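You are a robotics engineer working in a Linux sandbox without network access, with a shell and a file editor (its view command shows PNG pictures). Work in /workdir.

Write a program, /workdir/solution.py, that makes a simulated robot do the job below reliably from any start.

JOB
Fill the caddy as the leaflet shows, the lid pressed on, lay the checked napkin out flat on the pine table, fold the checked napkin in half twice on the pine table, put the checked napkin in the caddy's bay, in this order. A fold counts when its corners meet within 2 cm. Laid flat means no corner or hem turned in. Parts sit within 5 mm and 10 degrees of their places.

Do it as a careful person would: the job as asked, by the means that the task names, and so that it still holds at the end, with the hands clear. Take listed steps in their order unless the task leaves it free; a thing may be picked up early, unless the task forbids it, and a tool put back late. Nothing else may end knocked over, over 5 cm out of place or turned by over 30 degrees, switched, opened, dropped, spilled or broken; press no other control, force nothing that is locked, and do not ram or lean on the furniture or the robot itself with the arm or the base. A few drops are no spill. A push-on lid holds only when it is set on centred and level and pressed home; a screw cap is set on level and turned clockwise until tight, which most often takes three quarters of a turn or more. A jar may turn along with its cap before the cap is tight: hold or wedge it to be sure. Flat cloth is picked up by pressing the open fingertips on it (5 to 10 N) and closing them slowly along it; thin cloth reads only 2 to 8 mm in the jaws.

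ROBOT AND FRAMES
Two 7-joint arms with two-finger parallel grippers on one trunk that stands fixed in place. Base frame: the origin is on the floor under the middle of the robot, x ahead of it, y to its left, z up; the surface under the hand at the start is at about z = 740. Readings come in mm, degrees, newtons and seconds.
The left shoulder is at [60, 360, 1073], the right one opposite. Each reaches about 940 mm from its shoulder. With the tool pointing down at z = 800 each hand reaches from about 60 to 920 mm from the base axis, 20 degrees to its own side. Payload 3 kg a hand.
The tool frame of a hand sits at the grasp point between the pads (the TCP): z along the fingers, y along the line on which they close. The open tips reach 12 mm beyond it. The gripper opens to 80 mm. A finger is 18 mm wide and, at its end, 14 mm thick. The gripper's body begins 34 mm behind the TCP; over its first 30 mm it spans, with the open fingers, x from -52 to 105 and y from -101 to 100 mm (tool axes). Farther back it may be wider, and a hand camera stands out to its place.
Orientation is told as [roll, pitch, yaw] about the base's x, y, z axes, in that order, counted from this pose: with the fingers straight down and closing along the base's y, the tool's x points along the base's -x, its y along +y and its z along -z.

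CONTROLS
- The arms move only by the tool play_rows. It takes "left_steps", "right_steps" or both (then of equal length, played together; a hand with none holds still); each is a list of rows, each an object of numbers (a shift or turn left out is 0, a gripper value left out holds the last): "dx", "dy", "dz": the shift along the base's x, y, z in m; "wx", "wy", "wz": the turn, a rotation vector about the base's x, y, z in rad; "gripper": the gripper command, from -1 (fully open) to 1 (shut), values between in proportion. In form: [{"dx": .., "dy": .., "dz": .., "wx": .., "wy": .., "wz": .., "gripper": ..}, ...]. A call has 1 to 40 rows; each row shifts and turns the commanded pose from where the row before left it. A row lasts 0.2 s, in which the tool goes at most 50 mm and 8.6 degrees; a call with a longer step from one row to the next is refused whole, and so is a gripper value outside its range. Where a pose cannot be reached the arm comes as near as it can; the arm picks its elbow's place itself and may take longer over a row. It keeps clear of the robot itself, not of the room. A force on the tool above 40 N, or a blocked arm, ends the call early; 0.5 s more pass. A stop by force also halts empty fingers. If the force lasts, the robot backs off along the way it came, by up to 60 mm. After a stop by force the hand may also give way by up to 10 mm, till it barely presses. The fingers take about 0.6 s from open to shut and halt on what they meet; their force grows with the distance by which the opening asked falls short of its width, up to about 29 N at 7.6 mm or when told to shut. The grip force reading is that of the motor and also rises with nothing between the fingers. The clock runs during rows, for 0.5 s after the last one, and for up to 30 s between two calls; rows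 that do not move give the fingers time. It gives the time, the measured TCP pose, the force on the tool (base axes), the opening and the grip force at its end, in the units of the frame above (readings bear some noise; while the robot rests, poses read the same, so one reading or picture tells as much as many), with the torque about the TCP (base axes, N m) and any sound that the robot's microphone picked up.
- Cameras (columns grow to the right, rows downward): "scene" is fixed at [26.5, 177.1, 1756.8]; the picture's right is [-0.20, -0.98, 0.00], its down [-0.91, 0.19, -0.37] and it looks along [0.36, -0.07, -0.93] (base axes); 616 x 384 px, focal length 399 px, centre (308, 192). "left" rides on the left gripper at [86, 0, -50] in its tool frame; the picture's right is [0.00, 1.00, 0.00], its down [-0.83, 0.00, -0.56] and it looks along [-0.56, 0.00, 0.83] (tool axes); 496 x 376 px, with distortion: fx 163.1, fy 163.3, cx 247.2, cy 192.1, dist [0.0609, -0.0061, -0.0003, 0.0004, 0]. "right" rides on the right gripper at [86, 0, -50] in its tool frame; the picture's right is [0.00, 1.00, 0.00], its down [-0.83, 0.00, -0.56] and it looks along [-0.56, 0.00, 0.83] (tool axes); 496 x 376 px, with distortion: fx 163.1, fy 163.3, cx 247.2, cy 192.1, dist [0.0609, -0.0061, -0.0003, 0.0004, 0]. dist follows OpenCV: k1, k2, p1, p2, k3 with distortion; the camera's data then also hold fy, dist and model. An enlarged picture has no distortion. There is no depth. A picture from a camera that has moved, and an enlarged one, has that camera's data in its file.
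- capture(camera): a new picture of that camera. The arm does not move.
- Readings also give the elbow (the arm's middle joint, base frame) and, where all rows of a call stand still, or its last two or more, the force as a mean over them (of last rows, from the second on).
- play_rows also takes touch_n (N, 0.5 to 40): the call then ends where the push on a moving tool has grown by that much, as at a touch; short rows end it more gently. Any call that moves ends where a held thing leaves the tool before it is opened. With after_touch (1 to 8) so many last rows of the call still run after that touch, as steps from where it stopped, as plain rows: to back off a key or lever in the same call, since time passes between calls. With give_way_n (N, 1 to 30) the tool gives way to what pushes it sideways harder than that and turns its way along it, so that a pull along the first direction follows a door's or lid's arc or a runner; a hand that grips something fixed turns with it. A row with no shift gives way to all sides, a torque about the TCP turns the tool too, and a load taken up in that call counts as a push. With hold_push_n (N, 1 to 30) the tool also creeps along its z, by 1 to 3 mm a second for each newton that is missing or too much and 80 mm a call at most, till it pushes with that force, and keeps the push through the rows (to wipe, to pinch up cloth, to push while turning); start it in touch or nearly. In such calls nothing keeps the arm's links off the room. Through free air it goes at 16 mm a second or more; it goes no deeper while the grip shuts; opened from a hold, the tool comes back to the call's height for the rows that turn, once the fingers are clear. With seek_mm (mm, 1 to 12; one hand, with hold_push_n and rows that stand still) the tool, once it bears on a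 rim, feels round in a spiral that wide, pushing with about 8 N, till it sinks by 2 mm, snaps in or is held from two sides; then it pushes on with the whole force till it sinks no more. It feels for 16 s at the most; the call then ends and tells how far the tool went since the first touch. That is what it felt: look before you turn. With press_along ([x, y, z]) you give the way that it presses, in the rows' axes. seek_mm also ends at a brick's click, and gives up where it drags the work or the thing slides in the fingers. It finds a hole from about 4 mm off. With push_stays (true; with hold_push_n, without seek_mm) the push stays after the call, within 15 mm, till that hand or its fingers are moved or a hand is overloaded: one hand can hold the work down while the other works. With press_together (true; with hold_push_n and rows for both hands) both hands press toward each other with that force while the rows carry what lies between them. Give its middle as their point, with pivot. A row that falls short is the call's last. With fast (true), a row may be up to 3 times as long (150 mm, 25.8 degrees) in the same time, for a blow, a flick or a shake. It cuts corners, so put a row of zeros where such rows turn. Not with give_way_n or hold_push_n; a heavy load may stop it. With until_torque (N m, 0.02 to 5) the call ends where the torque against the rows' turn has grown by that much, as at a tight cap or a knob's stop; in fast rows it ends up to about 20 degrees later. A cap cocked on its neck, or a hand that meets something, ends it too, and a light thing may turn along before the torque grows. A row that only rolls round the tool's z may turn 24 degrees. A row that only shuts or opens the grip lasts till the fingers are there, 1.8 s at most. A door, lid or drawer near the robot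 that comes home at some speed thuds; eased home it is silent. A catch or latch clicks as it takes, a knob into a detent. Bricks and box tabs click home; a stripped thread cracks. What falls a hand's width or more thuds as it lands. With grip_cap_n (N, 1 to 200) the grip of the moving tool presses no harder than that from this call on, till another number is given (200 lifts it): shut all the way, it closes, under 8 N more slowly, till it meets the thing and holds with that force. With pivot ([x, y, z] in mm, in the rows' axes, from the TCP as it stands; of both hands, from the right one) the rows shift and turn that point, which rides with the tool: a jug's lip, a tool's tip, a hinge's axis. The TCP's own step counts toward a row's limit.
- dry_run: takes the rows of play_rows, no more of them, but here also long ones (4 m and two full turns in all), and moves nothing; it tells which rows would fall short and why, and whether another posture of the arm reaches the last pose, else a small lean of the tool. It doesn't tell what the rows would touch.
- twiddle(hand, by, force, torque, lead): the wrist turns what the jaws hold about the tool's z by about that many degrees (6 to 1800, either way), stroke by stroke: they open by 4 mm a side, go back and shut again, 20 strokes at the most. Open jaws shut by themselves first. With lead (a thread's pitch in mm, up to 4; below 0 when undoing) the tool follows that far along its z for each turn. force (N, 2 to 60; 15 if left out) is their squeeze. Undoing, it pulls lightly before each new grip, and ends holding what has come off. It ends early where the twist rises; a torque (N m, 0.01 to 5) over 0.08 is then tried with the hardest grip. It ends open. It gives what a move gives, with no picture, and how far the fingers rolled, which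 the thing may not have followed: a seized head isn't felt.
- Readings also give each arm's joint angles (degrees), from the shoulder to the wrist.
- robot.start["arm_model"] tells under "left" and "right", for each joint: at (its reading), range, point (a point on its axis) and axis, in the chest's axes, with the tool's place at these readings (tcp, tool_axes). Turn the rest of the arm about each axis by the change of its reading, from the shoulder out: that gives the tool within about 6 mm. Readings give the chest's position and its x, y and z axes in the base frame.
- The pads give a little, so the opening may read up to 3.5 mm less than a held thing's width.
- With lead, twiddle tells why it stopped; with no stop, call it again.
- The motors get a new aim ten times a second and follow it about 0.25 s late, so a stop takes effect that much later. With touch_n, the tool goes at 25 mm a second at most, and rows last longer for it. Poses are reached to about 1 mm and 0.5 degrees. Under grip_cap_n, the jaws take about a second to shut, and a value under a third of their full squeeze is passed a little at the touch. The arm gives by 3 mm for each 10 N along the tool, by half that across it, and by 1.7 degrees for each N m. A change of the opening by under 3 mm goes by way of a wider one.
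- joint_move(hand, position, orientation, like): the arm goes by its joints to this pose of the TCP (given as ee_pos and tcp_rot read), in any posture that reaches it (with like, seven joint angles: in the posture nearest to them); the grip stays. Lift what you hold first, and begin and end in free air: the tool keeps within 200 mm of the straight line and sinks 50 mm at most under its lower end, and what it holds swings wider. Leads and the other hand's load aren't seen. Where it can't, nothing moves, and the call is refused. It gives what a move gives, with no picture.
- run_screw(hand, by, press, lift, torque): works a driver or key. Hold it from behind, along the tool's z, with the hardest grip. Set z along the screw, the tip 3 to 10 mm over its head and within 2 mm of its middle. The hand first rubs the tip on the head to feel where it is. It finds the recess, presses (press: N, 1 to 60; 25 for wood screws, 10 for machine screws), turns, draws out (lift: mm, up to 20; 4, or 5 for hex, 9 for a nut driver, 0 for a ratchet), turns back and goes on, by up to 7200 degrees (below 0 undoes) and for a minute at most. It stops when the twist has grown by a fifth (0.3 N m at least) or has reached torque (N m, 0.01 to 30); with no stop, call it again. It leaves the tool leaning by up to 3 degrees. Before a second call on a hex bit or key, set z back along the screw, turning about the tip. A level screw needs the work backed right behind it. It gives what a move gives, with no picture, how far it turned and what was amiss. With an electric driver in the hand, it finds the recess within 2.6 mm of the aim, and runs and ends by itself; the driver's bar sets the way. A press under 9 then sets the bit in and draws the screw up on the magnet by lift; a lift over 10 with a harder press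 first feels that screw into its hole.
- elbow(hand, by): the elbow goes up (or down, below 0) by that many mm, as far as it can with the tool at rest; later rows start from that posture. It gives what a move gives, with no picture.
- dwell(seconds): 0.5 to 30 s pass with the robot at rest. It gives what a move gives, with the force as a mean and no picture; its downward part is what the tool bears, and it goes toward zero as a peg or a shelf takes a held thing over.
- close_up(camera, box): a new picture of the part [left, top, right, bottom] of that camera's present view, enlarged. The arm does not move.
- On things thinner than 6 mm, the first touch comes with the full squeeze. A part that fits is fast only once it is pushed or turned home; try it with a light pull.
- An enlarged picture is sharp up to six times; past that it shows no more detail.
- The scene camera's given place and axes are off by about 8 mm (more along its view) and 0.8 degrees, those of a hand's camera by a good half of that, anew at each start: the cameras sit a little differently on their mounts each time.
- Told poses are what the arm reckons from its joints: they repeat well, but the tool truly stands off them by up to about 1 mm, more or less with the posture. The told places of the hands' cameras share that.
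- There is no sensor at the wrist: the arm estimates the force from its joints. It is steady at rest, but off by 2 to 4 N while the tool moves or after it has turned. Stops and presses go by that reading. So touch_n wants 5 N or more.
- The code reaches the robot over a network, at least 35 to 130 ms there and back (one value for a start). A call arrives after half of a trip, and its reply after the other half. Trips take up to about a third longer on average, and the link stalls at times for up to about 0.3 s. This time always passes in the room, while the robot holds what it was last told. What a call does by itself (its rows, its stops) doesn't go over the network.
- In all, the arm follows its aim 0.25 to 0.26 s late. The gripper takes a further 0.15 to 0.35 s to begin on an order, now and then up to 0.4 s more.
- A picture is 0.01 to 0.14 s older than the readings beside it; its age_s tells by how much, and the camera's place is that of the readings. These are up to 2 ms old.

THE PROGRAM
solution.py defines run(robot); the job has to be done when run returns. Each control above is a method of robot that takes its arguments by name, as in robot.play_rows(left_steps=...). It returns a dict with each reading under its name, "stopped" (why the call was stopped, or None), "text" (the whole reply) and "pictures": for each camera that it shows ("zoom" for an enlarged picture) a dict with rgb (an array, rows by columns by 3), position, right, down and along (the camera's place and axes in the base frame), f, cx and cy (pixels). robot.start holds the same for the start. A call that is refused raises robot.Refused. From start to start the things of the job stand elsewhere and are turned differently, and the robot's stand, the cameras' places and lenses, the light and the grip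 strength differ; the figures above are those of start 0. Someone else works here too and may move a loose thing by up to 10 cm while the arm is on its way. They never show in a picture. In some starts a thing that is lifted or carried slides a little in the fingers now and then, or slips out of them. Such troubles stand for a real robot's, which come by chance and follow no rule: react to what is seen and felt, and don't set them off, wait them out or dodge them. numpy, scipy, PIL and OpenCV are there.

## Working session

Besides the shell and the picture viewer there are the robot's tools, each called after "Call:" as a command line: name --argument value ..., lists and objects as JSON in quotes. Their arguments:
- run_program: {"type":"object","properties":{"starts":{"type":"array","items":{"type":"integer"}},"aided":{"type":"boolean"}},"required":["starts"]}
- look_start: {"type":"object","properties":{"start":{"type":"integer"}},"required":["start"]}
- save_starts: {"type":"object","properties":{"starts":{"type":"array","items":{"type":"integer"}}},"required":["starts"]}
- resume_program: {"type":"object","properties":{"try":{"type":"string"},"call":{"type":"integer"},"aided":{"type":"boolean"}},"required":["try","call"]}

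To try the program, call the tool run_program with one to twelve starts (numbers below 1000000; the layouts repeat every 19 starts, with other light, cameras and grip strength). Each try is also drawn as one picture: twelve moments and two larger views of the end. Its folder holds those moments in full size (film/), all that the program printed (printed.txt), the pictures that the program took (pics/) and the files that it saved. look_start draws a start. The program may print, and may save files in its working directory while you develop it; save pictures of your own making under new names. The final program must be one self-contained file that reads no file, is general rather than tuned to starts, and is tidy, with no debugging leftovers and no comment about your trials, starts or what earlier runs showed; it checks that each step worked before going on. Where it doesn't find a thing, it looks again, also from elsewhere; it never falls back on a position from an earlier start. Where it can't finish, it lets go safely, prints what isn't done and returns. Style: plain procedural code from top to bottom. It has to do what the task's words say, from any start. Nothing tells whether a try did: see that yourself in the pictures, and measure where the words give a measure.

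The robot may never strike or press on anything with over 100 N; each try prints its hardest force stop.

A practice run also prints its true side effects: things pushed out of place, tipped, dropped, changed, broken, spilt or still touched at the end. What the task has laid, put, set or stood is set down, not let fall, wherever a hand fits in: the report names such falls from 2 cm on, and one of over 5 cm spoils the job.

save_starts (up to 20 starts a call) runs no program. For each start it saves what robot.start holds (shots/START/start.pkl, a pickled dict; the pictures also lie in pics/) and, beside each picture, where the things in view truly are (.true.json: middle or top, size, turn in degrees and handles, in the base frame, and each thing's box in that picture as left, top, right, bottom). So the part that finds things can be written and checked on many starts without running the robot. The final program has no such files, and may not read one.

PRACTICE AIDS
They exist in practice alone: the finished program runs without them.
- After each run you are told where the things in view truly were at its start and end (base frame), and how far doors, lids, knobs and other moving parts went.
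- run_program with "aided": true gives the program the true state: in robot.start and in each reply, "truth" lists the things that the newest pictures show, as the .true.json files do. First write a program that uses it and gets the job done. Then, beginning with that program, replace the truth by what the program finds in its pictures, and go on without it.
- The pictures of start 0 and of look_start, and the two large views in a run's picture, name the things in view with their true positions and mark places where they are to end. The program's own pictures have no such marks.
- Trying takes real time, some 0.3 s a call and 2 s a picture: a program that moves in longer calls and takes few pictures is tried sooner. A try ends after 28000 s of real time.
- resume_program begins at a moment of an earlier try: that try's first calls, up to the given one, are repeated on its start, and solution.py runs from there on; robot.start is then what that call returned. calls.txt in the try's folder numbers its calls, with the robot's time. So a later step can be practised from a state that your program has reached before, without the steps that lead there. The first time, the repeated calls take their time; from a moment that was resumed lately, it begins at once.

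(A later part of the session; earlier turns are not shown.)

```bash
cd /workdir; cat f/60_fill.py
```

```text
# ---------------------------------------------------------------- filling the caddy

PARTS = (*SHAKERS, 'pot', 'lid')
WELL_FLOOR = TABLE + 6
LID_OVERLAP = 8.0
GRIP_HEIGHT = dict.fromkeys(SHAKERS, 50.0) | {'pot': 37.0, 'lid': 27.0}
GRIP_WIDTH = dict.fromkeys(SHAKERS, 32.0) | {'pot': 42.0, 'lid': 15.0}


def wells_middle():
    return at_height(from_frame([WELLS['pot'][0], 0.0], state['caddy']), WELL_TOP)


def free_wells():
    return tuple(name for name in WELLS if name not in state['placed'])


def seat(name):
    """Where the part's base belongs."""
    if name == 'lid':
        return seat('pot') + (HEIGHT['pot'] - LID_OVERLAP) * UP
    return at_height(from_frame(WELLS[name][:2], state['caddy']), WELL_FLOOR)


def known_parts():
    return state['loose'] | {name: (seat(name), UP) for name in state['placed']}


def find_caddy(hand):
    """Look for the caddy from above, from one place after another."""
    for eye in ((460, -110, 1100), (460, 130, 1100), (460, -330, 1100), (640, -110, 1110)):
        turned = tool(0 if hand == 'right' else -40, 20 if eye[0] < 600 else 0)
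        go(way_to(hand, eye - turned @ CAMERA_ON_TOOL, turned))
        caddy, match = spot_caddy(wide_view(hand), free_wells())
        log('spot caddy', caddy, match)  #D
        if match > 0.38:
            state['caddy'] = caddy
            return
    raise GiveUp('the caddy was not found')


def calibrate(hand):
    """See the wells from three sides, and fit both the caddy's place and how the camera sits on its mount."""
    make_room_for(hand)
    sides = {'right': ((-55, 330, 22), (10, 170, 12), (95, 220, 25)), 'left': ((-45, 330, 32), (5, 220, 35), (55, 260, 40))}
    for attempt in range(3):
        if attempt or 'caddy' not in state:
            find_caddy(hand)
        middle, views = wells_middle(), []
        for swing, distance, slant in sides[hand]:
            go(way_to(hand, *viewpoint(hand, middle, bearing(hand, middle) + swing, distance, slant), 80))
            views.append(close_view(hand, middle, 125))
        guesses = [spot_caddy(view, free_wells(), state['caddy'])[0] for view in views]
        caddy, share = fit_caddy(views, guesses, free_wells(), calibrate=True)
        log('calibrated', hand, caddy, share, state['mount'][hand])  #D
        keep('cal', views=views)  #D
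        if share > 0.4:
            state['caddy'], state['wood'][hand] = caddy, wood_colour(views, caddy)
            return
        state['mount'][hand] = np.zeros(6)
    raise GiveUp(f'the {hand} camera could not be set right on the caddy')


def confirm_caddy(hand, guess):
    """Refine the caddy's place from where the hand is; tells whether it is about there."""
    view = close_view(hand, at_height(from_frame([WELLS['pot'][0], 0.0], guess), WELL_TOP), 130)
    caddy, share = fit_caddy([view], [guess], free_wells())
    log('confirm', caddy - state['caddy'], share)  #D
    keep('re', views=[view])  #D
    if share > 0.3:
        state['caddy'] = caddy
    return share > 0.3


def refind_caddy(hand):
    """Look at the caddy from above, and find it anew if it has been moved."""
    for swing in (0, 40, -40):
        middle = (at_height(state['caddy'], WELL_TOP) + wells_middle()) / 2
        go(way_to(hand, *viewpoint(hand, middle, bearing(hand, middle) + swing, 330, 22), clear=TABLE + 160))
        if confirm_caddy(hand, state['caddy']) or confirm_caddy(hand, spot_caddy(wide_view(hand), free_wells(), state['caddy'])[0]):
            return
    raise GiveUp('the caddy was not found again')


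def survey(thorough, shun):
    """Find the parts that are not yet in the caddy, from a row of places, or two rows if thorough."""
    hand, views = 'right', []
    make_room_for(hand)
    if thorough:
        refind_caddy(hand)
    middle = state['caddy'][:2]
    for reach_out, pitch in ((60, 5), (-160, 15))[not thorough:]:
        for side in sorted((-190, 0, 190), key=lambda side: side * (middle[1] - position(hand)[1])):
            eye = np.array([max(middle[0] + reach_out, 340), middle[1] + side, 1080])
            go(way_to(hand, eye - tool(0, pitch) @ CAMERA_ON_TOOL, tool(0, pitch), 80))
            views += [as_view(call('close_up', camera=hand, box=box)['pictures']['zoom'], hand)
                      for box in ([0, 20, 290, 240], [206, 20, 496, 240])]
    keep('survey', views=views)  #D
    state['survey'] = views
    state['loose'] = spot_parts(views, [name for name in PARTS if name not in state['placed']], middle,
                                [seat(name) for name in state['placed']] + shun)
    for name, pose in state['loose'].items(): log('survey', name, *pose)  #D


def is_part(views, name, base, axis, least, sunk=0.0):
    """Whether the views show this part at this pose, rather than nothing or another shaker."""
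    scores = {other: part_scores(views, other, base[None], axis[None], 2.0, sunk)[0]
              for other in (SHAKERS if name in SHAKERS else [name])}
    log('   is', name, np.array(list(scores.values())))  #D
    return scores[name] > max(least, max(scores.values()) - 0.1) and base[2] > TABLE - 5


def inspect(hand, name, base, axis):
    """Look at a part closely from two sides; gives the views and the part's pose."""
    middle, views = middle_of(name, base, axis), []
    facing, now = bearing(hand, middle), heading(orientation(hand)[:, 1]) - 90
    for swing in sorted((-40, 40), key=lambda swing: abs(wrap(facing + swing - now))):
        go(way_to(hand, *viewpoint(hand, middle, facing + swing, 215, 33), 80))
        views.append(close_view(hand, middle, 62))
    fits = part_candidates(views, name, floor_grid(middle[:2] - 48, middle[:2] + 49, 4.0))
    base, axis, _ = max(fits + [fit_part(views, name, base, axis, 5.0, 1.5)],
                        key=lambda fit: fit[2] - 0.003 * np.linalg.norm(middle_of(name, *fit[:2]) - middle))
    base, axis, _ = fit_part(views, name, base, axis, 2.5, 0.6)
    log('inspect', name, base, axis, _)  #D
    keep('insp', views=views, name=name, base=base, axis=axis)  #D
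    return views, base, axis


def hand_points(gap):
    """Points on the fingers, and points under the gripper's body, in the tool's axes."""
    fingers = [(x, side * (gap / 2 + out * (14 + (12 - z) / 4)), z)
               for x in (-9, 0, 9) for side in (-1, 1) for out in (0, 0.5, 1) for z in (12, 0, -12, -24)]
    body = [(x, y, z) for x in np.linspace(-52, 105, 12) for y in np.linspace(-101, 101, 15) for z in (-34, -64)]
    return np.array(fingers), np.array(body)


def clearance(points, ignore=()):
    """The least distance from these points to the table, the caddy and the parts."""
    local = to_frame(points, state['caddy'])
    wall = np.abs((np.abs(local - BAY) - 107.5).max(1)) - 3.5
    block = np.maximum((np.abs(local) - CADDY_HALF).max(1), local[:, 0] + 75)
    gaps = [points[:, 2] - TABLE, np.maximum(wall, points[:, 2] - TABLE - 30), np.maximum(block, points[:, 2] - WELL_TOP)]
    for name, (base, axis) in known_parts().items():
        if name not in ignore:
            rise = (points - base) @ axis
            away = np.linalg.norm(points - base - rise[:, None] * axis, axis=1)
            gaps.append(np.maximum(away - CYLINDER[name][0], np.abs(rise - HEIGHT[name] / 2) - HEIGHT[name] / 2))
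    return np.min(gaps)


def cloth_under(points):
    """The share of these places that the survey shows covered by the napkin's red checks."""
    layers = [(view, *sample(view, project(view, at_height(points, TABLE + 20)[None]))) for view in state['survey']]
    return min((likeness(colour, view['hand'])['red'].mean() for view, colour, inside in layers if inside.all()), default=0.0)


def grip_point(name, base, axis, turned):
    """Where the tool takes the part; one that lies is taken a little above its axis."""
    return base + GRIP_HEIGHT[name] * axis - turned[:, 2] * (4 if axis[2] < 0.6 else 0)


def holds_for(hand, name, base, axis, lean=None):
    """Clear ways to hold the part at this pose, the easiest first: (cost, place, orientation).

    The lean is the angle between the tool and the part's axis, about the line on which the fingers close;
    it is given for a part that is already held."""
    leans = [lean] if lean is not None else (75, 70, 80) if axis[2] < 0.6 else (0, 10, -10, 20, -20)
    along_axis = Rotation.align_vectors([axis], [UP])[0].as_matrix()
    fingers, body = hand_points(GRIP_WIDTH[name] + (22 if lean is None else 10))
    holds = []
    for angle in leans:
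        for yaw in range(0, 360, 5 if axis[2] < 0.6 else 10):
            turned = along_axis @ tool(yaw, angle)
            place = grip_point(name, base, axis, turned)
            spots = place + np.concatenate([fingers, body]) @ turned.T
            room = clearance(spots, {name})
            if room > 1 and turned[2, 2] < -0.15:
                ease = abs(wrap(heading(turned[:, 1]) - 90 - bearing(hand, place)))
                holds.append((2 * reach_strain(hand, place, turned) + 1.5 * abs(angle - leans[0]) + 0.1 * ease
                              + 4 * max(0, 12 - room) + 60 * cloth_under(spots[:len(fingers)]), place, turned))
    return sorted((hold for hold in holds if hold[0] < 200), key=lambda hold: hold[0])


def reachable_hold(hand, holds):
    for cost, place, turned in holds[:40]:
        if in_reach(way_to(hand, place + 70 * UP, turned) + [{hand: (place - 4 * UP,)}]):
            log('   hold', hand, cost, turned[:, 2])  #D
            return turned
    return None


def hands_for(name):
    """The hands that have a clear hold on the part: the right one first, unless the left has it clearly easier."""
    holds = {hand: holds_for(hand, name, *state['loose'][name]) for hand in HANDS}
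    return sorted((hand for hand in HANDS if holds[hand]), key=lambda hand: holds[hand][0][0] + 20 * (hand == 'left'))


def grips(hand, name):
    return abs(opening(hand) - GRIP_WIDTH[name] + 0.5) < 4


def pick_part(hand, name):
    """Take the part from where it was seen; tells whether the hand holds it."""
    make_room_for(hand)
    views, base, axis = inspect(hand, name, *state['loose'].pop(name))
    turned = reachable_hold(hand, holds_for(hand, name, base, axis)) if is_part(views, name, base, axis, 0.45) else None
    if turned is None:
        return False
    gap, back = GRIP_WIDTH[name] + 22, -turned[:, 2]
    if not travel(hand, grip_point(name, base, axis, turned) + 48 * back, turned, 80):
        return False
    views.append(close_view(hand, middle_of(name, base, axis), 50))
    keep('fin', views=views, name=name, base=base, axis=axis)  #D
    log('   still', part_scores(views[-1:], name, base[None], axis[None], 2.5)[0])  #D
    if part_scores(views[-1:], name, base[None], axis[None], 2.5)[0] < 0.35:
        return False
    base, axis, _ = fit_pose(views, name, base, axis, 1.5, 0.0 if axis[2] > 0.9999 else 2.0, 0.6)
    log('final', name, base, axis, _)  #D
    state['near'] = min(state['near'], middle_of(name, base, axis)[0])
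    place = grip_point(name, base, axis, turned)
    go([{hand: (None, None, gap)}, {hand: (place + 28 * back, turned)}], step=12)
    move(hand, place, turned, touch_n=8)
    if np.linalg.norm(position(hand) - place) < 6:
        set_gap([hand], 0)
        if grips(hand, name):
            state['held'] = ((base - position(hand)) @ orientation(hand) * [1, 0, 1], unit(axis @ orientation(hand) * [1, 0, 1]))
            return True
        set_gap([hand], gap)
    move(hand, position(hand) + 60 * back, step=20)
    return False


def check_grip(hand, name):
    """See whether the held part has slid in the fingers, and if so note where it is now."""
    place, turned = position(hand), orientation(hand)
    base, axis = state['held']
    view = close_view(hand, place + turned @ middle_of(name, base, axis), 55)
    view.update(told=((view['told'][0] - place) @ turned, view['told'][1] @ turned), floor=-np.inf)
    before = part_scores([view], name, base[None], axis[None], 1.5)[0]
    base, axis, score = fit_pose([view], name, base, axis, np.array([2.0, 0.3, 5.0]), np.array([0.0, 4.0, 0.0]), 0.8)
    log('grip', name, before, score, base - state['held'][0], axis - state['held'][1])  #D
    keep('held', views=[view], name=name)  #D
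    if score > before + 0.08 and np.linalg.norm(base - state['held'][0]) > 4:
        state['held'] = (base, axis)


def carry_height(name, start, end):
    """How high the held part's base must be to pass over all that lies between two places."""
    way = np.linspace(start[:2], end[:2], 30)
    tops = [base[2] + HEIGHT[other] for other, (base, _) in known_parts().items()
            if np.linalg.norm(way - base[:2], axis=1).min() < 65]
    return max(tops + [TABLE + 30]) + 12


def carry(hand, name, target):
    """Bring the held part, upright, over the target; gives the tool's orientation there, or None."""
    lean = np.degrees(np.arctan2(state['held'][1][0], -state['held'][1][2]))
    turned = reachable_hold(hand, holds_for(hand, name, target, UP, lean)) if grips(hand, name) else None
    if turned is None:
        return None
    slant = max(abs(lean), np.degrees(np.arccos(min(1.0, -orientation(hand)[2, 2]))))
    height = carry_height(name, position(hand), target) + GRIP_HEIGHT[name] + 1.2 * max(0, slant - 15)
    arrived = (move(hand, at_height(position(hand), max(height, position(hand)[2])), step=20)
               and go(way_to(hand, at_height(target - turned @ state['held'][0], height), turned, clear=height), step=30))
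    return turned if arrived and grips(hand, name) else None


def lower_part(hand, name, target, turned, depth):
    """Lower the held part onto the target, which lies this deep in its hole; tells whether it got there."""
    place = target - turned @ state['held'][0]
    move(hand, place + (depth + 14) * UP, turned, step=20)
    move(hand, place + (depth + 13) * UP, turned)
    move(hand, place - 8 * UP, turned, touch_n=7)
    if depth and grips(hand, name) and position(hand)[2] > place[2] + 3.5 and 'snap' not in state['reading']['text']:
        call('play_rows', **{hand + '_steps': [row()] * 5}, press_along=[0, 0, -1], seek_mm=4, hold_push_n=25 if name == 'lid' else 10)
    log('lowered', name, position(hand) - place)  #D
    if grips(hand, name) and position(hand)[2] < place[2] + (6 if depth > LID_OVERLAP else 14):
        return True
    move(hand, position(hand) + 30 * UP, step=15)
    return False


def let_go(hand, name):
    set_gap([hand], GRIP_WIDTH[name] + 10)
    clear = position(hand) - 45 * orientation(hand)[:, 2]
    go([{hand: (clear,)}, {hand: (clear + 25 * UP, None, 80)}], step=20)


def seat_part(hand, name):
    """Carry the held part to its seat, set it in and let go; tells whether that was done."""
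    for _ in range(3):
        turned = carry(hand, name, seat(name))
        if turned is None:
            return False
        if not confirm_caddy(hand, state['caddy']):
            refind_caddy(hand)
            continue
        if name != 'lid':
            check_grip(hand, name)
        if lower_part(hand, name, seat(name), turned, LID_OVERLAP if name == 'lid' else WELL_TOP - WELL_FLOOR):
            let_go(hand, name)
            return True
    return False


def stand_aside(hand, name):
    """Stand the held part in the bay or beside the caddy, from where it can be taken afresh."""
    spots = [at_height(from_frame(BAY + (10, side), state['caddy']), WELL_FLOOR) for side in (0, 60, -60)]
    spots += [at_height(state['caddy'][:2] + way, TABLE) for way in ((0, -220), (200, 0))]
    for spot in spots:
        if all(np.linalg.norm((base - spot)[:2]) > 55 for base, _ in known_parts().values()):
            turned = carry(hand, name, spot)
            if turned is not None and lower_part(hand, name, spot, turned, 0):
                state['loose'][name] = (spot, UP)
                return let_go(hand, name)
    if grips(hand, name):
        raise GiveUp(f'no place was found for the {name}')


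def press_lid(hand):
    """Press on the knob with shut fingers; tells whether the lid then stands as low as when it is home."""
    home = seat('lid') + (HEIGHT['lid'] + 12) * UP
    turned = reachable_hold(hand, holds_for(hand, 'lid', seat('lid'), UP))
    if turned is None or not go([{hand: (home + 30 * UP, turned, 0)}, {hand: (home + 18 * UP,)}], step=20):
        return False
    if not move(hand, home - 6 * UP, touch_n=6) or state['reading']['stopped']:
        call('play_rows', **{hand + '_steps': [row()] * 8}, press_along=[0, 0, -1], hold_push_n=25)
    height = position(hand)[2] - home[2]
    log('lid height', height)  #D
    go([{hand: (home + 40 * UP,)}, {hand: (home + 70 * UP, None, 80)}], step=20)
    return abs(height) < 3.5


def sits_right(hand, name):
    """Whether the part is seen upright in its well, from where the hand is or else from two sides."""
    sunk = WELL_TOP - WELL_FLOOR
    return (is_part([close_view(hand, seat(name) + 0.7 * HEIGHT[name] * UP, 50)], name, seat(name), UP, 0.45, sunk)
            or is_part(inspect(hand, name, seat(name), UP)[0], name, seat(name), UP, 0.4, sunk))


def clear_round(name):
    """Move the nearest other loose part out of the gripper's way."""
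    others = [other for other in state['loose'] if other != name and hands_for(other)]
    if others:
        other = min(others, key=lambda other: np.linalg.norm(state['loose'][other][0] - grip_point(name, *state['loose'][name], FINGERS_DOWN)))
        hand = hands_for(other)[0]
        if pick_part(hand, other):
            stand_aside(hand, other)


def fill_caddy():
    state['near'] = state['caddy'][0] - 190
    for name in PARTS:
        shun = []
        for attempt in range(8):
            if name not in state['loose']:
                survey(attempt > 1, shun if attempt % 2 == 0 else [])
            last_seen = middle_of(name, *state['loose'].setdefault(name, (seat(name), UP)))
            hands = hands_for(name)
            if not hands:
                clear_round(name)
                continue
            hand = hands[attempt // 3 % len(hands)]
            if not pick_part(hand, name):
                shun = [last_seen]
            elif not seat_part(hand, name):
                stand_aside(hand, name)
            elif press_lid(hand) if name == 'lid' else sits_right(hand, name):
                state['placed'].append(name)
                break
        else:
            raise GiveUp(f'the {name} is not in its place in the caddy')
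```

```bash
cd /workdir; cat f/50_parts_vis.py; cat ed.py lg.sh cl.sh looks.py
```

```text
# ---------------------------------------------------------------- finding the parts

# A part's pose is the middle of its base and its axis. Its shape is a cylinder (radius, lower end, upper end), its
# whole height, and a ring that shows on top (radius, height): the cap's dome, the butter, the knob.
SHAKERS = ('salt', 'pepper', 'chili')
CYLINDER = dict.fromkeys(SHAKERS, (15.9, 2.0, 61.0)) | {'pot': (21.0, 1.5, 41.7), 'lid': (24.4, 0.8, 11.0)}
HEIGHT = dict.fromkeys(SHAKERS, 64.0) | {'pot': 42.0, 'lid': 27.0}
RING = dict.fromkeys(SHAKERS, (15.9, 60.5)) | {'pot': (18.0, 41.0), 'lid': (8.0, 25.0)}
BOARD = 12.0


def dot(a, b):
    return (a * b).sum(-1, keepdims=True)


def part_outline(name, base, axis, eye, sunk=0.0):
    """For each pose, as the eye sees it: the outline and the top ring with their ways outward, and the flank."""
    radius, low, high = CYLINDER[name]
    low = max(low, sunk)
    base, axis = base[:, None], axis[:, None]
    rise = dot(eye - base, axis)
    near = eye - base - rise * axis
    away = np.sqrt(dot(near, near)) + 1e-6
    near = near / away
    side = np.cross(axis, near)
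    graze = np.arccos(np.minimum(radius / away, 1))
    share = np.linspace(-0.95, 0.95, 20)[:, None]

    def spoke(angle):
        return np.cos(angle) * near + np.sin(angle) * side

    points, outward = [], []
    for height, sign in ((low, -1), (high, 1)):
        arc = spoke(np.where(sign * (rise - height) > 0, np.pi + share * (np.pi - graze), share * graze))
        points += [base + height * axis + radius * arc,
                   base + (low + (share + 1) / 2 * (high - low)) * axis + radius * spoke(sign * graze)]
        outward += [arc + sign * axis, spoke(sign * graze + 0 * share)]
    points.append(base + RING[name][1] * axis + RING[name][0] * spoke(np.pi * share))
    outward.append(spoke(np.pi * share) - np.cos(np.pi * share) * axis)
    flank = base + radius * spoke(0.6 * graze * share) + (low + np.resize([0.15, 0.35, 0.55], (20, 1)) * (high - low)) * axis
    return np.stack(points, 1), np.stack(outward, 1), flank


def part_likeness(name, view, colour):
    like = likeness(colour, view['hand'])
    if name in SHAKERS:
        return np.maximum(like['grey'], like['red']) if name == 'chili' else like['grey']
    return np.maximum(like['yellow'], np.maximum(0.6 * like['pale'], 0.8 * like['glare']))


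def part_scores(views, name, base, axis, margin, sunk=0.0):
    """How well each pose of the part agrees with the views, from 0 to 1: its edges, its top and its flank's colour."""
    shape, seen, colour, weight = np.zeros((4, len(base)))
    for view in views:
        eye = camera_pose(view)[0]
        points, outward, flank = part_outline(name, base, axis, eye, sunk)
        pixels = project(view, points)
        inner, inside = sample(view, project(view, points - margin * outward))
        if not inside.any():
            continue
        outer, _ = sample(view, project(view, points + margin * outward))
        length = np.linalg.norm(np.gradient(pixels, axis=2), axis=-1) + 1e-6
        length[:, :4] *= 0.65 / length[:, :4].sum((1, 2), keepdims=True)
        length[:, 4] *= 0.35 / length[:, 4].sum(1, keepdims=True)
        length *= inside
        share = length.sum((1, 2))
        difference = np.stack([(inner - outer).mean(-1), *(2 * tint for tint in tints(inner - outer))], -1)
        step = np.tanh(np.linalg.norm(difference, axis=-1) / 0.35)
        contrast = part_likeness(name, view, inner) - part_likeness(name, view, outer)
        crown = (base + RING[name][1] * axis)[:, None]
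        crown = crown + (points[:, 4] - crown) * np.resize([0.3, 0.75, 0.55], (20, 1)) + axis[:, None]
        top = likeness(sample(view, project(view, crown))[0], view['hand'])
        body = sample(view, project(view, flank))[0]
        like = likeness(body, view['hand'])
        if name in SHAKERS:
            contrast[:, 4] = part_likeness('salt', view, inner[:, 4]) - part_likeness('salt', view, outer[:, 4])
            beside = sample(view, project(view, points[:, :4] + 8 * outward[:, :4]))[0]
            light = ramp(body[..., 1].mean(1) - np.median(beside[..., 1], (1, 2)), -0.6, -0.2)
            red = like['red'].mean(1)
            top = top['grey'].mean(1) ** 2
            own = red if name == 'chili' else (1 - red) ** 3 * (light if name == 'salt' else 1 - light)
        else:
            contrast[:, 4] = step[:, 4]
            top = np.maximum(top['pale' if name == 'pot' else 'yellow'], 0.9 * top['glare']).mean(1)
            own = part_likeness(name, view, body).mean(1)
        aslant = share ** 4 * ramp(dot(eye - base, axis)[:, 0] / np.linalg.norm(eye - base, axis=1), 0.97, 0.88)
        shape += (length * (0.55 * step + 0.45 * contrast)).sum((1, 2)) * (0.4 + 0.6 * top)
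        seen, colour, weight = seen + share, colour + aslant * own, weight + aslant
    lowest = base[:, 2] + np.minimum(0, HEIGHT[name] * axis[:, 2]) - CYLINDER[name][0] * np.linalg.norm(axis[:, :2], axis=1)
    possible = ramp(lowest - views[0].get('floor', TABLE), -35, -3)
    return possible * shape / np.maximum(seen, min(len(views), 1.5)) * (0.4 + 0.6 * (colour + 0.07) / (weight + 0.1))


def fit_pose(views, name, base, axis, spread, lean, finest, sunk=0.0):
    """The best pose near the given one, by a search that narrows round its best tries; and its score."""
    random = np.random.default_rng(1)
    mean, scatter = np.zeros(6), np.diag(np.append(spread * np.ones(3), np.radians(lean) * np.ones(3)) ** 2)
    for margin in np.geomspace(max(0.7 * np.max(spread), finest), finest, 11):
        tries = random.multivariate_normal(mean, scatter, 110)
        axes = axis + np.cross(tries[:, 3:], axis)
        axes /= np.sqrt(dot(axes, axes))
        bases = base + CYLINDER[name][2] * 0.7 * (axis - axes) + tries[:, :3]
        best = np.argsort(-part_scores(views, name, bases, axes, margin, sunk))[:15]
        scatter = 0.35 * scatter + 0.65 * (tries[best] - mean).T @ (tries[best] - mean) / len(best)
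        mean = tries[best].mean(0)
    base, axis = bases[best].mean(0), unit(axes[best].mean(0))
    return base, axis, part_scores(views, name, base[None], axis[None], max(finest, 1.5), sunk)[0]


def fit_part(views, name, base, axis, spread, finest):
    """Like fit_pose, but a part counts as upright unless a leaning pose fits clearly better."""
    free = fit_pose(views, name, base, axis, spread, 2 * spread, finest)
    if min(axis[2], free[1][2]) < 0.7:
        return free
    level = fit_pose(views, name, base + 0.7 * CYLINDER[name][2] * (axis - UP), UP, spread, 0.0, finest)
    return free if free[1][2] < np.cos(np.radians(9)) and free[2] > level[2] + 0.02 else level


def part_candidates(views, name, grid):
    """The likeliest few poses of the part on this map, standing or lying, with their scores."""
    radius, _, high = CYLINDER[name]

    def peaks(z, kinds, count):
        layers = [sample(view, project(view, at_height(grid, z))) for view in views]
        likes = [(likeness(colour, view['hand']), inside) for view, (colour, inside) in zip(views, layers)]
        spots = []
        for kind in kinds:
            like = sum(like[kind] * inside for like, inside in likes) / np.maximum(sum(inside for _, inside in likes), 1)
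            solid = cv2.blur(like, (5, 5) if name in SHAKERS else (9, 9)) ** 2 - 0.6 * cv2.blur(like, (19, 19))
            best = (solid == cv2.dilate(solid, np.ones((3, 3)))) & (solid > 0.08)
            spots.append(grid[best][np.argsort(-solid[best])[:count // len(kinds)]])
        return (np.concatenate(spots)[:, None] + floor_grid((-4, -4), (5, 5), 4.0).reshape(-1, 2)).reshape(-1, 2)

    tops = {'pot': ('pale', 'yellow'), 'lid': ('yellow',)}.get(name, ('grey',))
    seeds = [(at_height(peaks(z + high, tops, 20), z), UP) for z in TABLE + np.array([0, BOARD, 2 * BOARD])]
    if name != 'lid':
        flanks = {'pot': ('yellow',), 'chili': ('red', 'grey')}.get(name, ('grey',))
        spots = at_height(peaks(TABLE + radius + 4, flanks, 16), TABLE + radius + 4)
        seeds += [(spots[::2] - along * high * axis, axis) for along in (0.35, 0.7)
                  for axis in at_height(toward(np.arange(0, 360, 30)).T, 0.0)]
    bases = np.concatenate([base for base, _ in seeds])
    axes = np.concatenate([np.broadcast_to(axis, base.shape) for base, axis in seeds])
    scores = part_scores(views, name, bases, axes, 4.0) * (0.8 + 0.2 * axes[:, 2]) if len(bases) else np.zeros(1)
    fits = []
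    while len(fits) < 4 and scores.max() > max([0.15] + [0.55 * fit[2] for fit in fits]):
        best = np.argmax(scores)
        fits.append(fit_part(views, name, bases[best], axes[best], 5.0, 1.5))
        scores[(np.linalg.norm(bases - bases[best], axis=1) < 30) & (axes @ axes[best] > 0.5)] = 0
    return fits


def middle_of(name, base, axis):
    return base + axis * HEIGHT[name] / 2


def spot_parts(views, names, around, taken):
    """Poses of the named parts, each place going to the part that fits it best."""
    grid = floor_grid((225, around[1] - 480), around[:2] + [280, 480], 4.0)
    fits = [(score, name, base, axis) for name in names for base, axis, score in part_candidates(views, name, grid)]
    found, taken = {}, list(taken)
    for score, name, base, axis in sorted(fits, key=lambda fit: -fit[0]):
        middle = middle_of(name, base, axis)
        log('   cand', name, base, axis, score)  #D
        if score > 0.3 and name not in found and all(np.linalg.norm((middle - place)[:2]) > 26 for place in taken):
            found[name] = (base, axis)
            taken.append(middle)
    return found


def sub(f,*pairs):
    s=open('/workdir/f/'+f).read()
    for a,b in zip(pairs[::2],pairs[1::2]):
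        assert a in s,(f,a); s=s.replace(a,b)
    open('/workdir/f/'+f,'w').write(s)
def between(f,a,b,new):
    s=open('/workdir/f/'+f).read(); i=s.index(a); j=s.index(b,i) if b else len(s)
    open('/workdir/f/'+f,'w').write(s[:i]+new+s[j:])
#!/bin/bash
# lg.sh run from to : compact log
awk -v a=${2:-0} -v b=${3:-99999} '$1+0>=a && $1+0<=b' runs/$1/log.txt | grep -v "  cand\|  dry" | sed 's/ \+/ /g; s/\.0\b//g' | cut -c1-${W:-170}
#!/bin/bash
# cl.sh run : cloth log without plain moves
sed -n '/FILLED/,$p' runs/$1/log.txt | grep -v "  dry" | awk -v all=${ALL:-0} '!/ #[0-9]+ /|| all==1 || /row [0-9]|reach/' | sed 's/ \+/ /g; s/\.0\b//g; s/{.stops so far[^}]*}//; s/\([0-9]\)\.[0-9]\+\([],]\)/\1\2/g' | cut -c1-${W:-190}
import sys; sys.path.insert(0,'/workdir')
from t17 import *
# looks.py cols size half run[:slice]...   maps of the kept looks
cols,S,half=map(int,sys.argv[1:4]); ims=[]
for a in sys.argv[4:]:
  pre,_,sl=a.partition('@')
  for run in runs(pre):
    fs=sorted(kept(run,'look')+kept(run,'bay'),key=lambda f:int(os.path.basename(f)[1:].split('_')[0]))
    for i,f in list(enumerate(fs))[eval('np.s_[%s]'%(sl or ':'))]:
        d=restore(f,state); v=d['views'][0]; bay='bay' in f
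        cl=cmap(v,d['middle'],half,in_bay=bay)
        if cl is None: im=cv2.resize(v['rgb'],(S,S))
        else: im=show(cl,[] if bay else [c for c in outline_corners(cl) if c['score']>.5],S=S)
        cv2.putText(im,'%d/%d'%(num(run),i),(3,18),0,.6,(255,255,0),2); ims.append(im)
grid_save(ims,cols)
```

```bash
cd /workdir; for s in 42 47; do echo == $s; ALL=1 W=230 ./cl.sh 019_start$s | grep -n -B2 -A2 "force" | cut -c1-230 | head -60; done
```

```text
== 42
19- 278.4 pinch [1, 1]
20- 281.5 #180 L[590,385,1095][18,-17,-47] F[-1,2,0] g1.8 j17,-15,-20 R[590,151,1096][-18,-17,47] F[1,1,-1] g1.8 j80,30,-42 
21: 284.9 #181 L[590,419,1095][18,-17,-47] F[-1,-4,0] g1.8 j17,-15,-23 R[589,117,1095][-18,-17,48] F[-0,1,0] g1.8 j82,25,-43 row 14 (left hand): force changed by as much as was asked {'stopped in row 14 (left hand)': "the force on
22- 284.9 half 149.15 True
23- 290.4 #182 L[369,418,756][0,0,-44] F[0,-1,0] g1.8 j-2,17,3 R[372,119,756][-0,0,44] F[-1,1,0] g1.8 j76,38,-17 
== 47
19- 225.8 pinch [1, 1]
20- 229.5 #168 L[594,309,1095][18,-17,-47] F[0,0,-1] g1.4 j57,-20,-50 R[596,79,1095][-18,-17,47] F[0,-0,-2] g1.8 j8,19,38 
21: 233.2 #169 L[594,348,1095][18,-17,-47] F[-1,-4,1] g1.4 j56,-22,-53 R[595,41,1096][-18,-17,48] F[-0,3,2] g1.8 j3,13,38 row 15 (left hand): force changed by as much as was asked {'stopped in row 15 (left hand)': "the force on th
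22- 233.2 half 152.1 True
23- 236.2 #170 L[536,344,1095][18,-17,-47] F[-1,-0,3] g1.4 j48,-33,-45 R[537,44,1094][-18,-17,47] F[-1,1,2] g1.8 j4,5,40 
--
73- 319.4 #219 L[618,5,819][0,0,0] F[-1,1,3] g79.9 j85,70,-68 
74- 319.4 still left [3,4,5]
75: 321.2 #221 L[618,3,780][-2,-0,0] F[-2,1,7] g46.8 j83,72,-64 row 4 (left hand): force passed its limit at 42 N (the readings are from after the stop) 
76- 322.4 #222 L[618,1,781][-2,-0,0] F[-2,-0,7] g19.8 j83,72,-64 
77- 323.7 #223 L[618,3,849][-2,-0,0] F[-1,0,0] g19.8 j85,66,-69 
--
81- 328.7 #227 L[616,2,819][0,0,1] F[-1,1,4] g79.9 j85,69,-67 
82- 328.7 still left [3,4,5]
83: 330.4 #229 L[619,2,781][-1,0,0] F[-2,3,6] g41.8 j83,72,-64 row 4 (left hand): force passed its limit at 46 N (the readings are from after the stop) 
84- 331.7 #230 L[619,1,781][-1,-0,0] F[-1,1,7] g23.8 j83,72,-64 
85- 333.1 #231 L[619,2,848][-1,-0,0] F[-0,0,1] g23.8 j85,67,-69 
```

```bash
cd /workdir; for s in 38 42 47; do echo == $s; grep -n "FILLED\|FLAT\|QUAD\|work" runs/019_start$s/log.txt | cut -c1-200| head -12;  ls runs/019_start$s | tr '\n' ' ' | cut -c1-900; echo; done; nproc; free -g | head -2
```

```text
== 38
165: 202.7 FILLED 0 {'shake': 0, 'creep': 0, 'at': 0.5, 'sweep': 6}
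166: 202.7 work [339.09,175.48]
171: 207.4 QUAD flat [[305.0,325.0],[333.0,441.0],[575.0,450.0],[474.0,238.0]] [120.0,242.0,235.0,191.0] [29.0,0.0,47.0,3.0] 47.45 0.35
191: 248.7 QUAD flat [[359.0,270.0],[308.0,456.0],[552.0,444.0],[509.0,249.0]] [192.0,244.0,200.0,152.0] [24.0,21.0,21.0,21.0] 25.82 0.34
202: 261.4 QUAD flat [[379.0,228.0],[283.0,521.0],[441.0,530.0],[583.0,370.0]] [308.0,158.0,214.0,249.0] [18.0,37.0,19.0,38.0] 37.69 0.46
226: 305.0 QUAD flat [[347.0,171.0],[337.0,486.0],[656.0,501.0],[650.0,176.0]] [314.0,320.0,325.0,303.0] [1.0,3.0,7.0,0.0] 7.21 0.97
227: 305.0 FLAT
244: 347.3 QUAD fold1 [[501.0,172.0],[489.0,497.0],[647.0,503.0],[672.0,181.0]] [325.0,158.0,324.0,171.0] [1.0,1.0,1.0,2.0] 4.9 0.52
256: 363.3 QUAD fold2 [[502.0,155.0],[490.0,481.0],[647.0,486.0],[671.0,166.0]] [327.0,158.0,321.0,169.0] [0.0,1.0,1.0,5.0] 5.33 0.52
268: 379.8 QUAD fold2 [[507.0,121.0],[488.0,457.0],[647.0,462.0],[671.0,149.0]] [337.0,159.0,314.0,167.0] [15.0,1.0,0.0,7.0] 15.02 0.51
288: 402.1 QUAD fold2 [[505.0,110.0],[491.0,442.0],[648.0,444.0],[672.0,127.0]] [332.0,157.0,318.0,167.0] [5.0,0.0,0.0,6.0] 6.2 0.51
calls.txt film film.png k01_cal.pkl k02_cal.pkl k03_survey.pkl k04_insp.pkl k05_fin.pkl k06_re.pkl k07_held.pkl k08_insp.pkl k09_fin.pkl k10_re.pkl k11_held.pkl k12_insp.pkl k13_fin.pkl k14_re.pkl k15_held.pkl k16_insp.pkl k17_fin.pkl k18_re.pkl k19_held.pkl k20_insp.pkl k21_fin.pkl k22_re.pkl k23_look.pkl k24_corner.pkl k25_corner.pkl k26_corner.pkl k27_corner.pkl k28_corner.pkl k29_corner.pkl k30_corner.pkl k31_look.pkl k32_corner.pkl k33_corner.pkl k34_corner.pkl k35_corner.pkl k36_look.pkl k37_corner.pkl k38_corner.pkl k39_corner.pkl k40_corner.pkl k41_corner.pkl k42_corner.pkl k43_corner.pkl k44_look.pkl k45_corner.pkl k46_corner.pkl k47_corner.pkl k48_corner.pkl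 k49_look.pkl k50_look.pkl k51_look.pkl k52_bay.pkl log.txt pics printed.txt solution.py 

== 42
191: 249.7 FILLED 4 {'shake': 0, 'creep': 0, 'at': 0.65, 'sweep': 9}
192: 249.7 work [360.27,108.94]
197: 255.2 QUAD flat [[398.0,234.0],[455.0,397.0],[700.0,371.0],[555.0,173.0]] [172.0,246.0,245.0,168.0] [38.0,1.0,52.0,4.0] 51.89 0.37
220: 300.4 QUAD flat [[361.0,110.0],[353.0,431.0],[672.0,444.0],[674.0,120.0]] [321.0,319.0,324.0,313.0] [2.0,0.0,6.0,0.0] 6.13 0.99
221: 300.4 FLAT
237: 342.2 QUAD fold1 [[515.0,115.0],[510.0,444.0],[667.0,447.0],[681.0,124.0]] [330.0,158.0,323.0,166.0] [1.0,1.0,2.0,2.0] 6.18 0.52
262: 382.2 QUAD fold2 [[485.0,305.0],[480.0,480.0],[657.0,480.0],[649.0,314.0]] [175.0,177.0,166.0,164.0] [3.0,5.0,7.0,4.0] 6.83 0.28
calls.txt film film.png k01_cal.pkl k02_cal.pkl k03_survey.pkl k04_insp.pkl k05_fin.pkl k06_survey.pkl k07_insp.pkl k08_fin.pkl k09_re.pkl k10_held.pkl k11_insp.pkl k12_fin.pkl k13_re.pkl k14_held.pkl k15_re.pkl k16_held.pkl k17_insp.pkl k18_fin.pkl k19_re.pkl k20_held.pkl k21_insp.pkl k22_fin.pkl k23_re.pkl k24_held.pkl k25_insp.pkl k26_fin.pkl k27_re.pkl k28_look.pkl k29_corner.pkl k30_corner.pkl k31_corner.pkl k32_corner.pkl k33_corner.pkl k34_corner.pkl k35_look.pkl k36_corner.pkl k37_corner.pkl k38_corner.pkl k39_corner.pkl k40_look.pkl k41_look.pkl k42_look.pkl k43_bay.pkl log.txt pics printed.txt solution.py 

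== 47
170: 201.0 FILLED 9 {'shake': 1, 'creep': 0, 'at': 0.5, 'sweep': 6}
171: 201.0 work [365.63,34.96]
176: 205.7 QUAD flat [[365.0,20.0],[334.0,227.0],[579.0,194.0],[532.0,18.0]] [209.0,247.0,183.0,167.0] [22.0,23.0,22.0,34.0] 36.52 0.36
200: 253.4 QUAD flat [[362.0,47.0],[378.0,362.0],[698.0,353.0],[678.0,28.0]] [315.0,321.0,325.0,317.0] [2.0,5.0,7.0,1.0] 6.7 1.0
201: 253.4 FLAT
217: 284.4 QUAD fold1 [[534.0,27.0],[529.0,355.0],[685.0,351.0],[703.0,29.0]] [327.0,156.0,322.0,169.0] [1.0,2.0,3.0,0.0] 8.17 0.52
229: 299.9 QUAD fold2 [[536.0,10.0],[530.0,336.0],[688.0,336.0],[702.0,13.0]] [326.0,159.0,323.0,166.0] [0.0,1.0,3.0,1.0] 5.3 0.52
241: 315.8 QUAD fold2 [[536.0,-6.0],[531.0,320.0],[692.0,317.0],[700.0,-6.0]] [326.0,161.0,323.0,164.0] [2.0,3.0,1.0,3.0] 7.0 0.52
249: 325.7 QUAD fold2 [[535.0,-6.0],[531.0,320.0],[692.0,317.0],[700.0,-6.0]] [326.0,161.0,323.0,164.0] [2.0,3.0,1.0,3.0] 7.19 0.52
calls.txt film film.png k01_cal.pkl k02_cal.pkl k03_survey.pkl k04_insp.pkl k05_fin.pkl k06_re.pkl k07_held.pkl k08_insp.pkl k09_fin.pkl k10_re.pkl k11_held.pkl k12_insp.pkl k13_fin.pkl k14_survey.pkl k15_insp.pkl k16_fin.pkl k17_re.pkl k18_held.pkl k19_insp.pkl k20_fin.pkl k21_re.pkl k22_held.pkl k23_insp.pkl k24_fin.pkl k25_re.pkl k26_look.pkl k27_corner.pkl k28_corner.pkl k29_corner.pkl k30_corner.pkl k31_corner.pkl k32_look.pkl k33_corner.pkl k34_corner.pkl k35_corner.pkl k36_corner.pkl k37_look.pkl k38_look.pkl k39_look.pkl k40_look.pkl k41_bay.pkl log.txt pics printed.txt solution.py 

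2
               total        used        free      shared  buff/cache   available
Mem:               3           0           3           0           0           3
```

```bash
cd /workdir; ALL=1 W=200 ./cl.sh 019_start42 | sed -n '8,62p' | sed 's/{.*//' ; echo; for s in 38 39 40 41 42 44 47 49 50 51 52 53; do echo -n "$s: "; sed -n '/FILLED/,$p' runs/019_start$s/log.txt | grep -c "passed its limit" | tr '\n' ' '; sed -n '/FILLED/,$p' runs/019_start$s/log.txt | grep -c "pinch"; done
```

```text
 255.2 pair 2 False [466,418] [551,174]
 259.2 #170 L[466,419,820][0,-0,-72] F[-0,5,0] g80.1 j42,14,-44 
 259.2 still left [1,1,1]
 259.2 hover left [-0,1] 0.94
 264.1 #173 L[466,418,820][0,-0,-72] F[-1,5,1] g80.1 j42,14,-44 R[550,175,820][0,-0,118] F[3,1,0] g79.5 j56,50,-11 
 264.1 still right [1,1,2]
 264.1 hover right [4,0] 0.94
 267.2 #176 L[471,405,761][-0,0,-72] F[-1,3,2] g42 j10,22,-11 R[548,185,761][0,-0,123] F[3,1,-0] g41.4 j55,57,-9 
 268.4 #177 L[471,406,753][-0,0,-72] F[-1,3,5] g42 j8,23,-9 R[547,187,752][0,-0,123] F[0,-0,4] g41.4 j54,59,-8 
 277.4 #178 L[471,407,753][0,0,-72] F[-0,4,4] g1.8 j8,23,-9 R[547,186,752][0,0,123] F[0,0,3] g1.8 j54,58,-8 
 278.4 #179 L[471,407,765][0,0,-72] F[-1,2,0] g1.8 j10,21,-11 R[547,186,767][0,0,123] F[1,0,-1] g1.8 j56,57,-10 
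 278.4 pinch [1, 1]
 281.5 #180 L[590,385,1095][18,-17,-47] F[-1,2,0] g1.8 j17,-15,-20 R[590,151,1096][-18,-17,47] F[1,1,-1] g1.8 j80,30,-42 
 284.9 #181 L[590,419,1095][18,-17,-47] F[-1,-4,0] g1.8 j17,-15,-23 R[589,117,1095][-18,-17,48] F[-0,1,0] g1.8 j82,25,-43 row 14 (left hand): force changed by as much as was asked 
 284.9 half 149.15 True
 290.4 #182 L[369,418,756][0,0,-44] F[0,-1,0] g1.8 j-2,17,3 R[372,119,756][-0,0,44] F[-1,1,0] g1.8 j76,38,-17 
 291.8 #183 L[370,419,755][0,0,-45] F[0,2,1] g23.7 j-2,18,3 R[371,118,755][-0,0,44] F[-0,-1,2] g24 j76,37,-17 
 293.5 #184 L[370,419,849][0,0,-45] F[1,2,-0] g23.7 j24,-10,-42 R[372,118,849][-0,0,44] F[-0,-2,-0] g24 j79,25,-22 
 297.6 #185 R[398,-538,1050][0,0,-9] F[0,-0,-0] g80.1 j29,-45,-52 
 300.4 #186 L[554,269,1037][0,14,0] F[1,0,-0] g79.8 j36,3,-27 
 300.4 TRUE look [[669,443,741],[677,122,741],[359,117,754],[351,429,748]] 0.96 754
 300.4 corners 675,118>134:94/01 350,430>-41:86/10 670,442>-133:91/11 357,114>40:76/10
 300.4 QUAD flat [[361,110],[353,431],[672,444],[674,120]] [321,319,324,313] [2,0,6,0] 6.13 0.99
 300.4 FLAT
 305 #193 L[358,420,820][0,0,-87] F[0,3,1] g79.8 j39,-3,-56 
 309.1 #194 R[366,122,820][0,0,91] F[1,-0,0] g80.1 j87,31,-29 
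 309.1 still left [0,1,2]
 309.1 still right [2,2,5]
 311.8 #197 L[358,418,763][0,0,-87] F[-0,1,1] g34.5 j19,17,-13 R[364,120,761][-0,0,91] F[0,-1,-0] g33.6 j84,38,-24 
 313.2 #198 L[358,420,753][0,0,-87] F[-0,0,10] g34.2 j15,20,-9 R[365,122,753][-0,0,91] F[-0,-3,5] g33.3 j84,40,-24 
 325.8 #199 L[357,420,753][0,-0,-87] F[0,1,12] g1.8 j15,19,-10 R[366,122,753][-0,-0,91] F[2,1,7] g1.8 j83,40,-23 
 326.8 #200 L[357,420,765][-0,-0,-87] F[-0,2,0] g1.8 j19,16,-15 R[365,121,766][0,0,91] F[0,-2,-0] g1.8 j84,38,-24 
 326.8 pinch [1, 1]
 331.6 #201 L[645,430,766][22,-0,-87] F[-0,1,1] g1.8 j18,40,-17 R[647,130,767][-22,0,91] F[1,-0,-0] g1.8 j66,63,-30 
 333 #202 L[645,430,765][22,-0,-87] F[-1,1,-0] g19.8 j18,40,-17 R[647,129,766][-22,0,91] F[0,0,1] g19.8 j66,63,-30 
 334.6 #203 L[645,431,849][22,-0,-87] F[-2,0,0] g19.8 j27,28,-28 R[647,129,848][-22,0,91] F[2,-0,0] g19.8 j69,54,-34 
 339.1 #204 R[400,-540,1050][0,0,-9] F[0,-0,-0] g80.1 j111,34,-142 
 342.2 #205 L[635,269,1038][0,14,0] F[0,0,-0] g80.1 j66,39,-74 
 342.2 TRUE look [[667,440,741],[664,122,741],[684,130,743],[672,442,747]] 0.49 754
 342.2 QUAD fold1 [[515,115],[510,444],[667,447],[681,124]] [330,158,323,166] [1,1,2,2] 6.18 0.52
 344.8 #208 L[623,131,820][-0,0,1] F[1,0,1] g80.1 j75,53,-57 
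 344.8 still left [2,5,9]
 346.3 #210 L[622,130,761][0,0,1] F[0,0,1] g44.1 j71,59,-52 
 347.4 #211 L[623,130,753][0,0,1] F[-1,0,6] g44.1 j71,59,-51 
 352.1 #212 L[623,130,753][0,0,1] F[1,-0,4] g3.6 j71,59,-51 
 353 #213 L[622,130,767][0,0,1] F[0,-0,0] g3.6 j72,58,-53 
 353 pinch [3]
 357.8 #214 L[612,422,758][0,0,1] F[1,-1,1] g3.6 j48,55,-53 
 359 #215 L[612,423,758][0,0,1] F[2,-0,0] g19.5 j48,55,-53 
 360.6 #216 L[612,423,849][0,0,1] F[1,-0,-0] g19.5 j57,47,-65 
 362.9 #217 L[650,366,1037][0,15,-0] F[1,-0,-1] g80.1 j56,43,-75 
 362.9 TRUE look [[668,427,741],[648,445,760],[672,449,751],[673,431,741]] 0.24 773
 365.9 #220 L[592,350,821][0,-0,-1] F[2,-1,0] g0 j64,47,-62 
 367.3 #221 L[591,350,761][0,0,-0] F[2,-1,0] g0 j59,53,-54 
 368.1 #222 

38: 5 6
39: 0 0
40: 1 4
41: 11 12
42: 0 4
44: 3 13
47: 2 4
49: 5 7
50: 2 8
51: 3 6
52: 0 6
53: 4 7
```

```bash
cd /workdir; for s in 40 41 44 49 50 51 52 53; do sed -n '/FILLED/,$p' runs/019_start$s/log.txt | grep "passed its limit" | sed 's/{.*//; s/ \+/ /g; s/\.[0-9]\b//g; s/ j[-0-9,]*//g; s/(the readings.*//; s/force passed its limit//' | cut -c1-170 | head -4; done; cat kin.py | head -40
```

```text
 409 #313 L[414,419,754][-0,0,9] F[-2,1,-1] g34 row 1 (left hand):  at 40 N 
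 203 #160 L[321,218,755][-0,5,-28] F[-1,-0,-0] g0 row 3 (left hand):  at 40 N 
 313 #234 L[651,420,752][0,0,46] F[-1,1,5] g5 R[656,113,754][-0,0,138] F[1,-0,-0] g6 row 6 (left hand):  at 40 N 
 409 #290 L[376,368,752][0,-0,-47] F[1,1,1] g42 R[388,98,754][-0,0,39] F[-0,-0,1] g42 row 3 (left hand):  at 40 N 
 460 #313 L[374,367,752][0,0,-49] F[2,0,2] g36 R[375,94,754][-0,-0,37] F[0,0,-0] g36 row 1 (left hand):  at 40 N 
 224 #162 L[461,401,753][-0,0,-62] F[1,3,2] g41 R[463,110,752][-0,0,65] F[3,0,-2] g41 row 3 (right hand):  at 40 N 
 338 #227 L[642,377,751][0,0,46] F[-0,2,2] g30 R[646,71,754][0,-0,133] F[3,-0,0] g27 row 2 (left hand):  at 40 N 
 545 #327 L[620,370,753][0,-0,31] F[2,-5,-2] g11 R[595,72,753][-0,0,130] F[3,-0,-1] g12 row 5 (right hand):  at 40 N 
 219 #164 row 1 (left hand):  at 40 N 
 247 #193 L[384,420,752][0,-0,-55] F[-0,0,0] g36 R[494,191,754][-1,0,149] F[-3,-6,5] g35 row 1 (left hand):  at 40 N 
 276 #213 L[384,398,752][0,0,-44] F[-0,0,6] g19 R[431,175,753][0,-0,50] F[-1,-3,1] g24 row 3 (left hand):  at 40 N 
 365 #258 L[610,414,752][-0,0,53] F[-1,1,-1] g21 R[644,105,753][-0,-0,139] F[1,-4,6] g13 row 4 (left hand):  at 40 N 
 294 #213 L[396,485,752][0,0,-46] F[1,0,-0] g26 R[402,183,752][-0,-0,74] F[1,0,1] g30 row 2 (left hand):  at 40 N 
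 337 #237 L[392,487,754][-0,-0,20] F[-6,0,0] g34 row 1 (left hand):  at 40 N 
 284 #194 L[316,471,755][0,10,24] F[-0,0,4] g0 row 3 (left hand):  at 40 N 
 286 #195 L[319,535,755][-0,10,24] F[0,0,1] g0 row 5 (left hand):  at 40 N 
 580 #392 L[513,630,752][0,0,84] F[1,0,-0] g17 R[416,325,753][0,-0,54] F[-0,0,0] g18 row 4 (left hand):  at 40 N 
 253 #194 L[398,355,753][0,0,-65] F[0,0,-1] g35 R[477,131,753][-0,-0,112] F[1,-0,1] g36 row 1 (left hand):  at 40 N 
 284 #214 L[397,359,752][0,0,-65] F[0,0,-4] g36 R[546,189,753][-0,-0,99] F[1,-0,2] g36 row 1 (left hand):  at 40 N 
 334 #236 L[380,458,752][0,0,-65] F[0,-0,-1] g36 R[369,153,753][-0,-0,44] F[0,0,0] g35 row 1 (left hand):  at 40 N 
 593 #373 L[353,480,752][0,0,-65] F[0,-1,-2] g20 R[359,150,753][-0,0,60] F[0,-0,1] g14 row 3 (left hand):  at 40 N 
import pickle,numpy as np
from scipy.spatial.transform import Rotation as Rot
from scipy.optimize import least_squares
d=pickle.load(open('shots/0/start.pkl','rb'))
AM=d['arm_model']; CH=np.array(d['chest position'])
DOWN=np.diag([-1.,1,-1])
def tool(yaw=0,pitch=0,roll=0): return Rot.from_euler('xyz',[roll,pitch,yaw],degrees=True).as_matrix()@DOWN
def fk(h,q,pts=False):
    m=AM[h]; R=np.eye(3); t=np.zeros(3); P=[]
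    Rs=Rot.from_rotvec(np.array(m['axis'])*np.radians(np.array(q)-m['at'])[:,None]).as_matrix()
    for i in range(7):
        p=np.array(m['point'][i]); P.append(R@p+t+CH)
        t=R@(p-Rs[i]@p)+t; R=R@Rs[i]
    out=(R@np.array(m['tcp'])+t+CH, R@np.array(m['tool_axes']).T)
    return out+(np.array(P),) if pts else out
def ik(h,p,R,q0=None,w=0.002):
    m=AM[h]; lo,hi=np.array(m['range']).T
    q0=np.array(m['at']) if q0 is None else np.clip(q0,lo+1e-3,hi-1e-3)
    def f(q):
        a,B=fk(h,q); return np.r_[a-p,Rot.from_matrix(B@R.T).as_rotvec()*200,(q-q0)*w]
    s=least_squares(f,q0,bounds=(lo,hi),max_nfev=100)
    return s.x,np.linalg.norm(s.fun[:6])
if __name__=='__main__':
    np.set_printoptions(precision=0,suppress=True)
    for r in (220,240,260,280,300,320):
      for z in (765,790,860):
        for pitch in (0,15):
            q,e=ik('right',np.array([60+r,-360,z]),tool(0,pitch))
            best=min((ik('right',np.array([60+r,-360,z]),tool(0,pitch),q+np.array([a,0,-a,0,a,0,0])) for a in (-50,50)),key=lambda x:x[1])
            print(r,z,pitch,q,round(e,1),best[0],round(best[1],1))
    for r in (760,780,800,820,840,860,880,900):
        print(r,[round(ik('right',np.array([60+r,-360,755]),tool(0,-pitch))[1],1) for pitch in (0,10,20,30,45)])
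```

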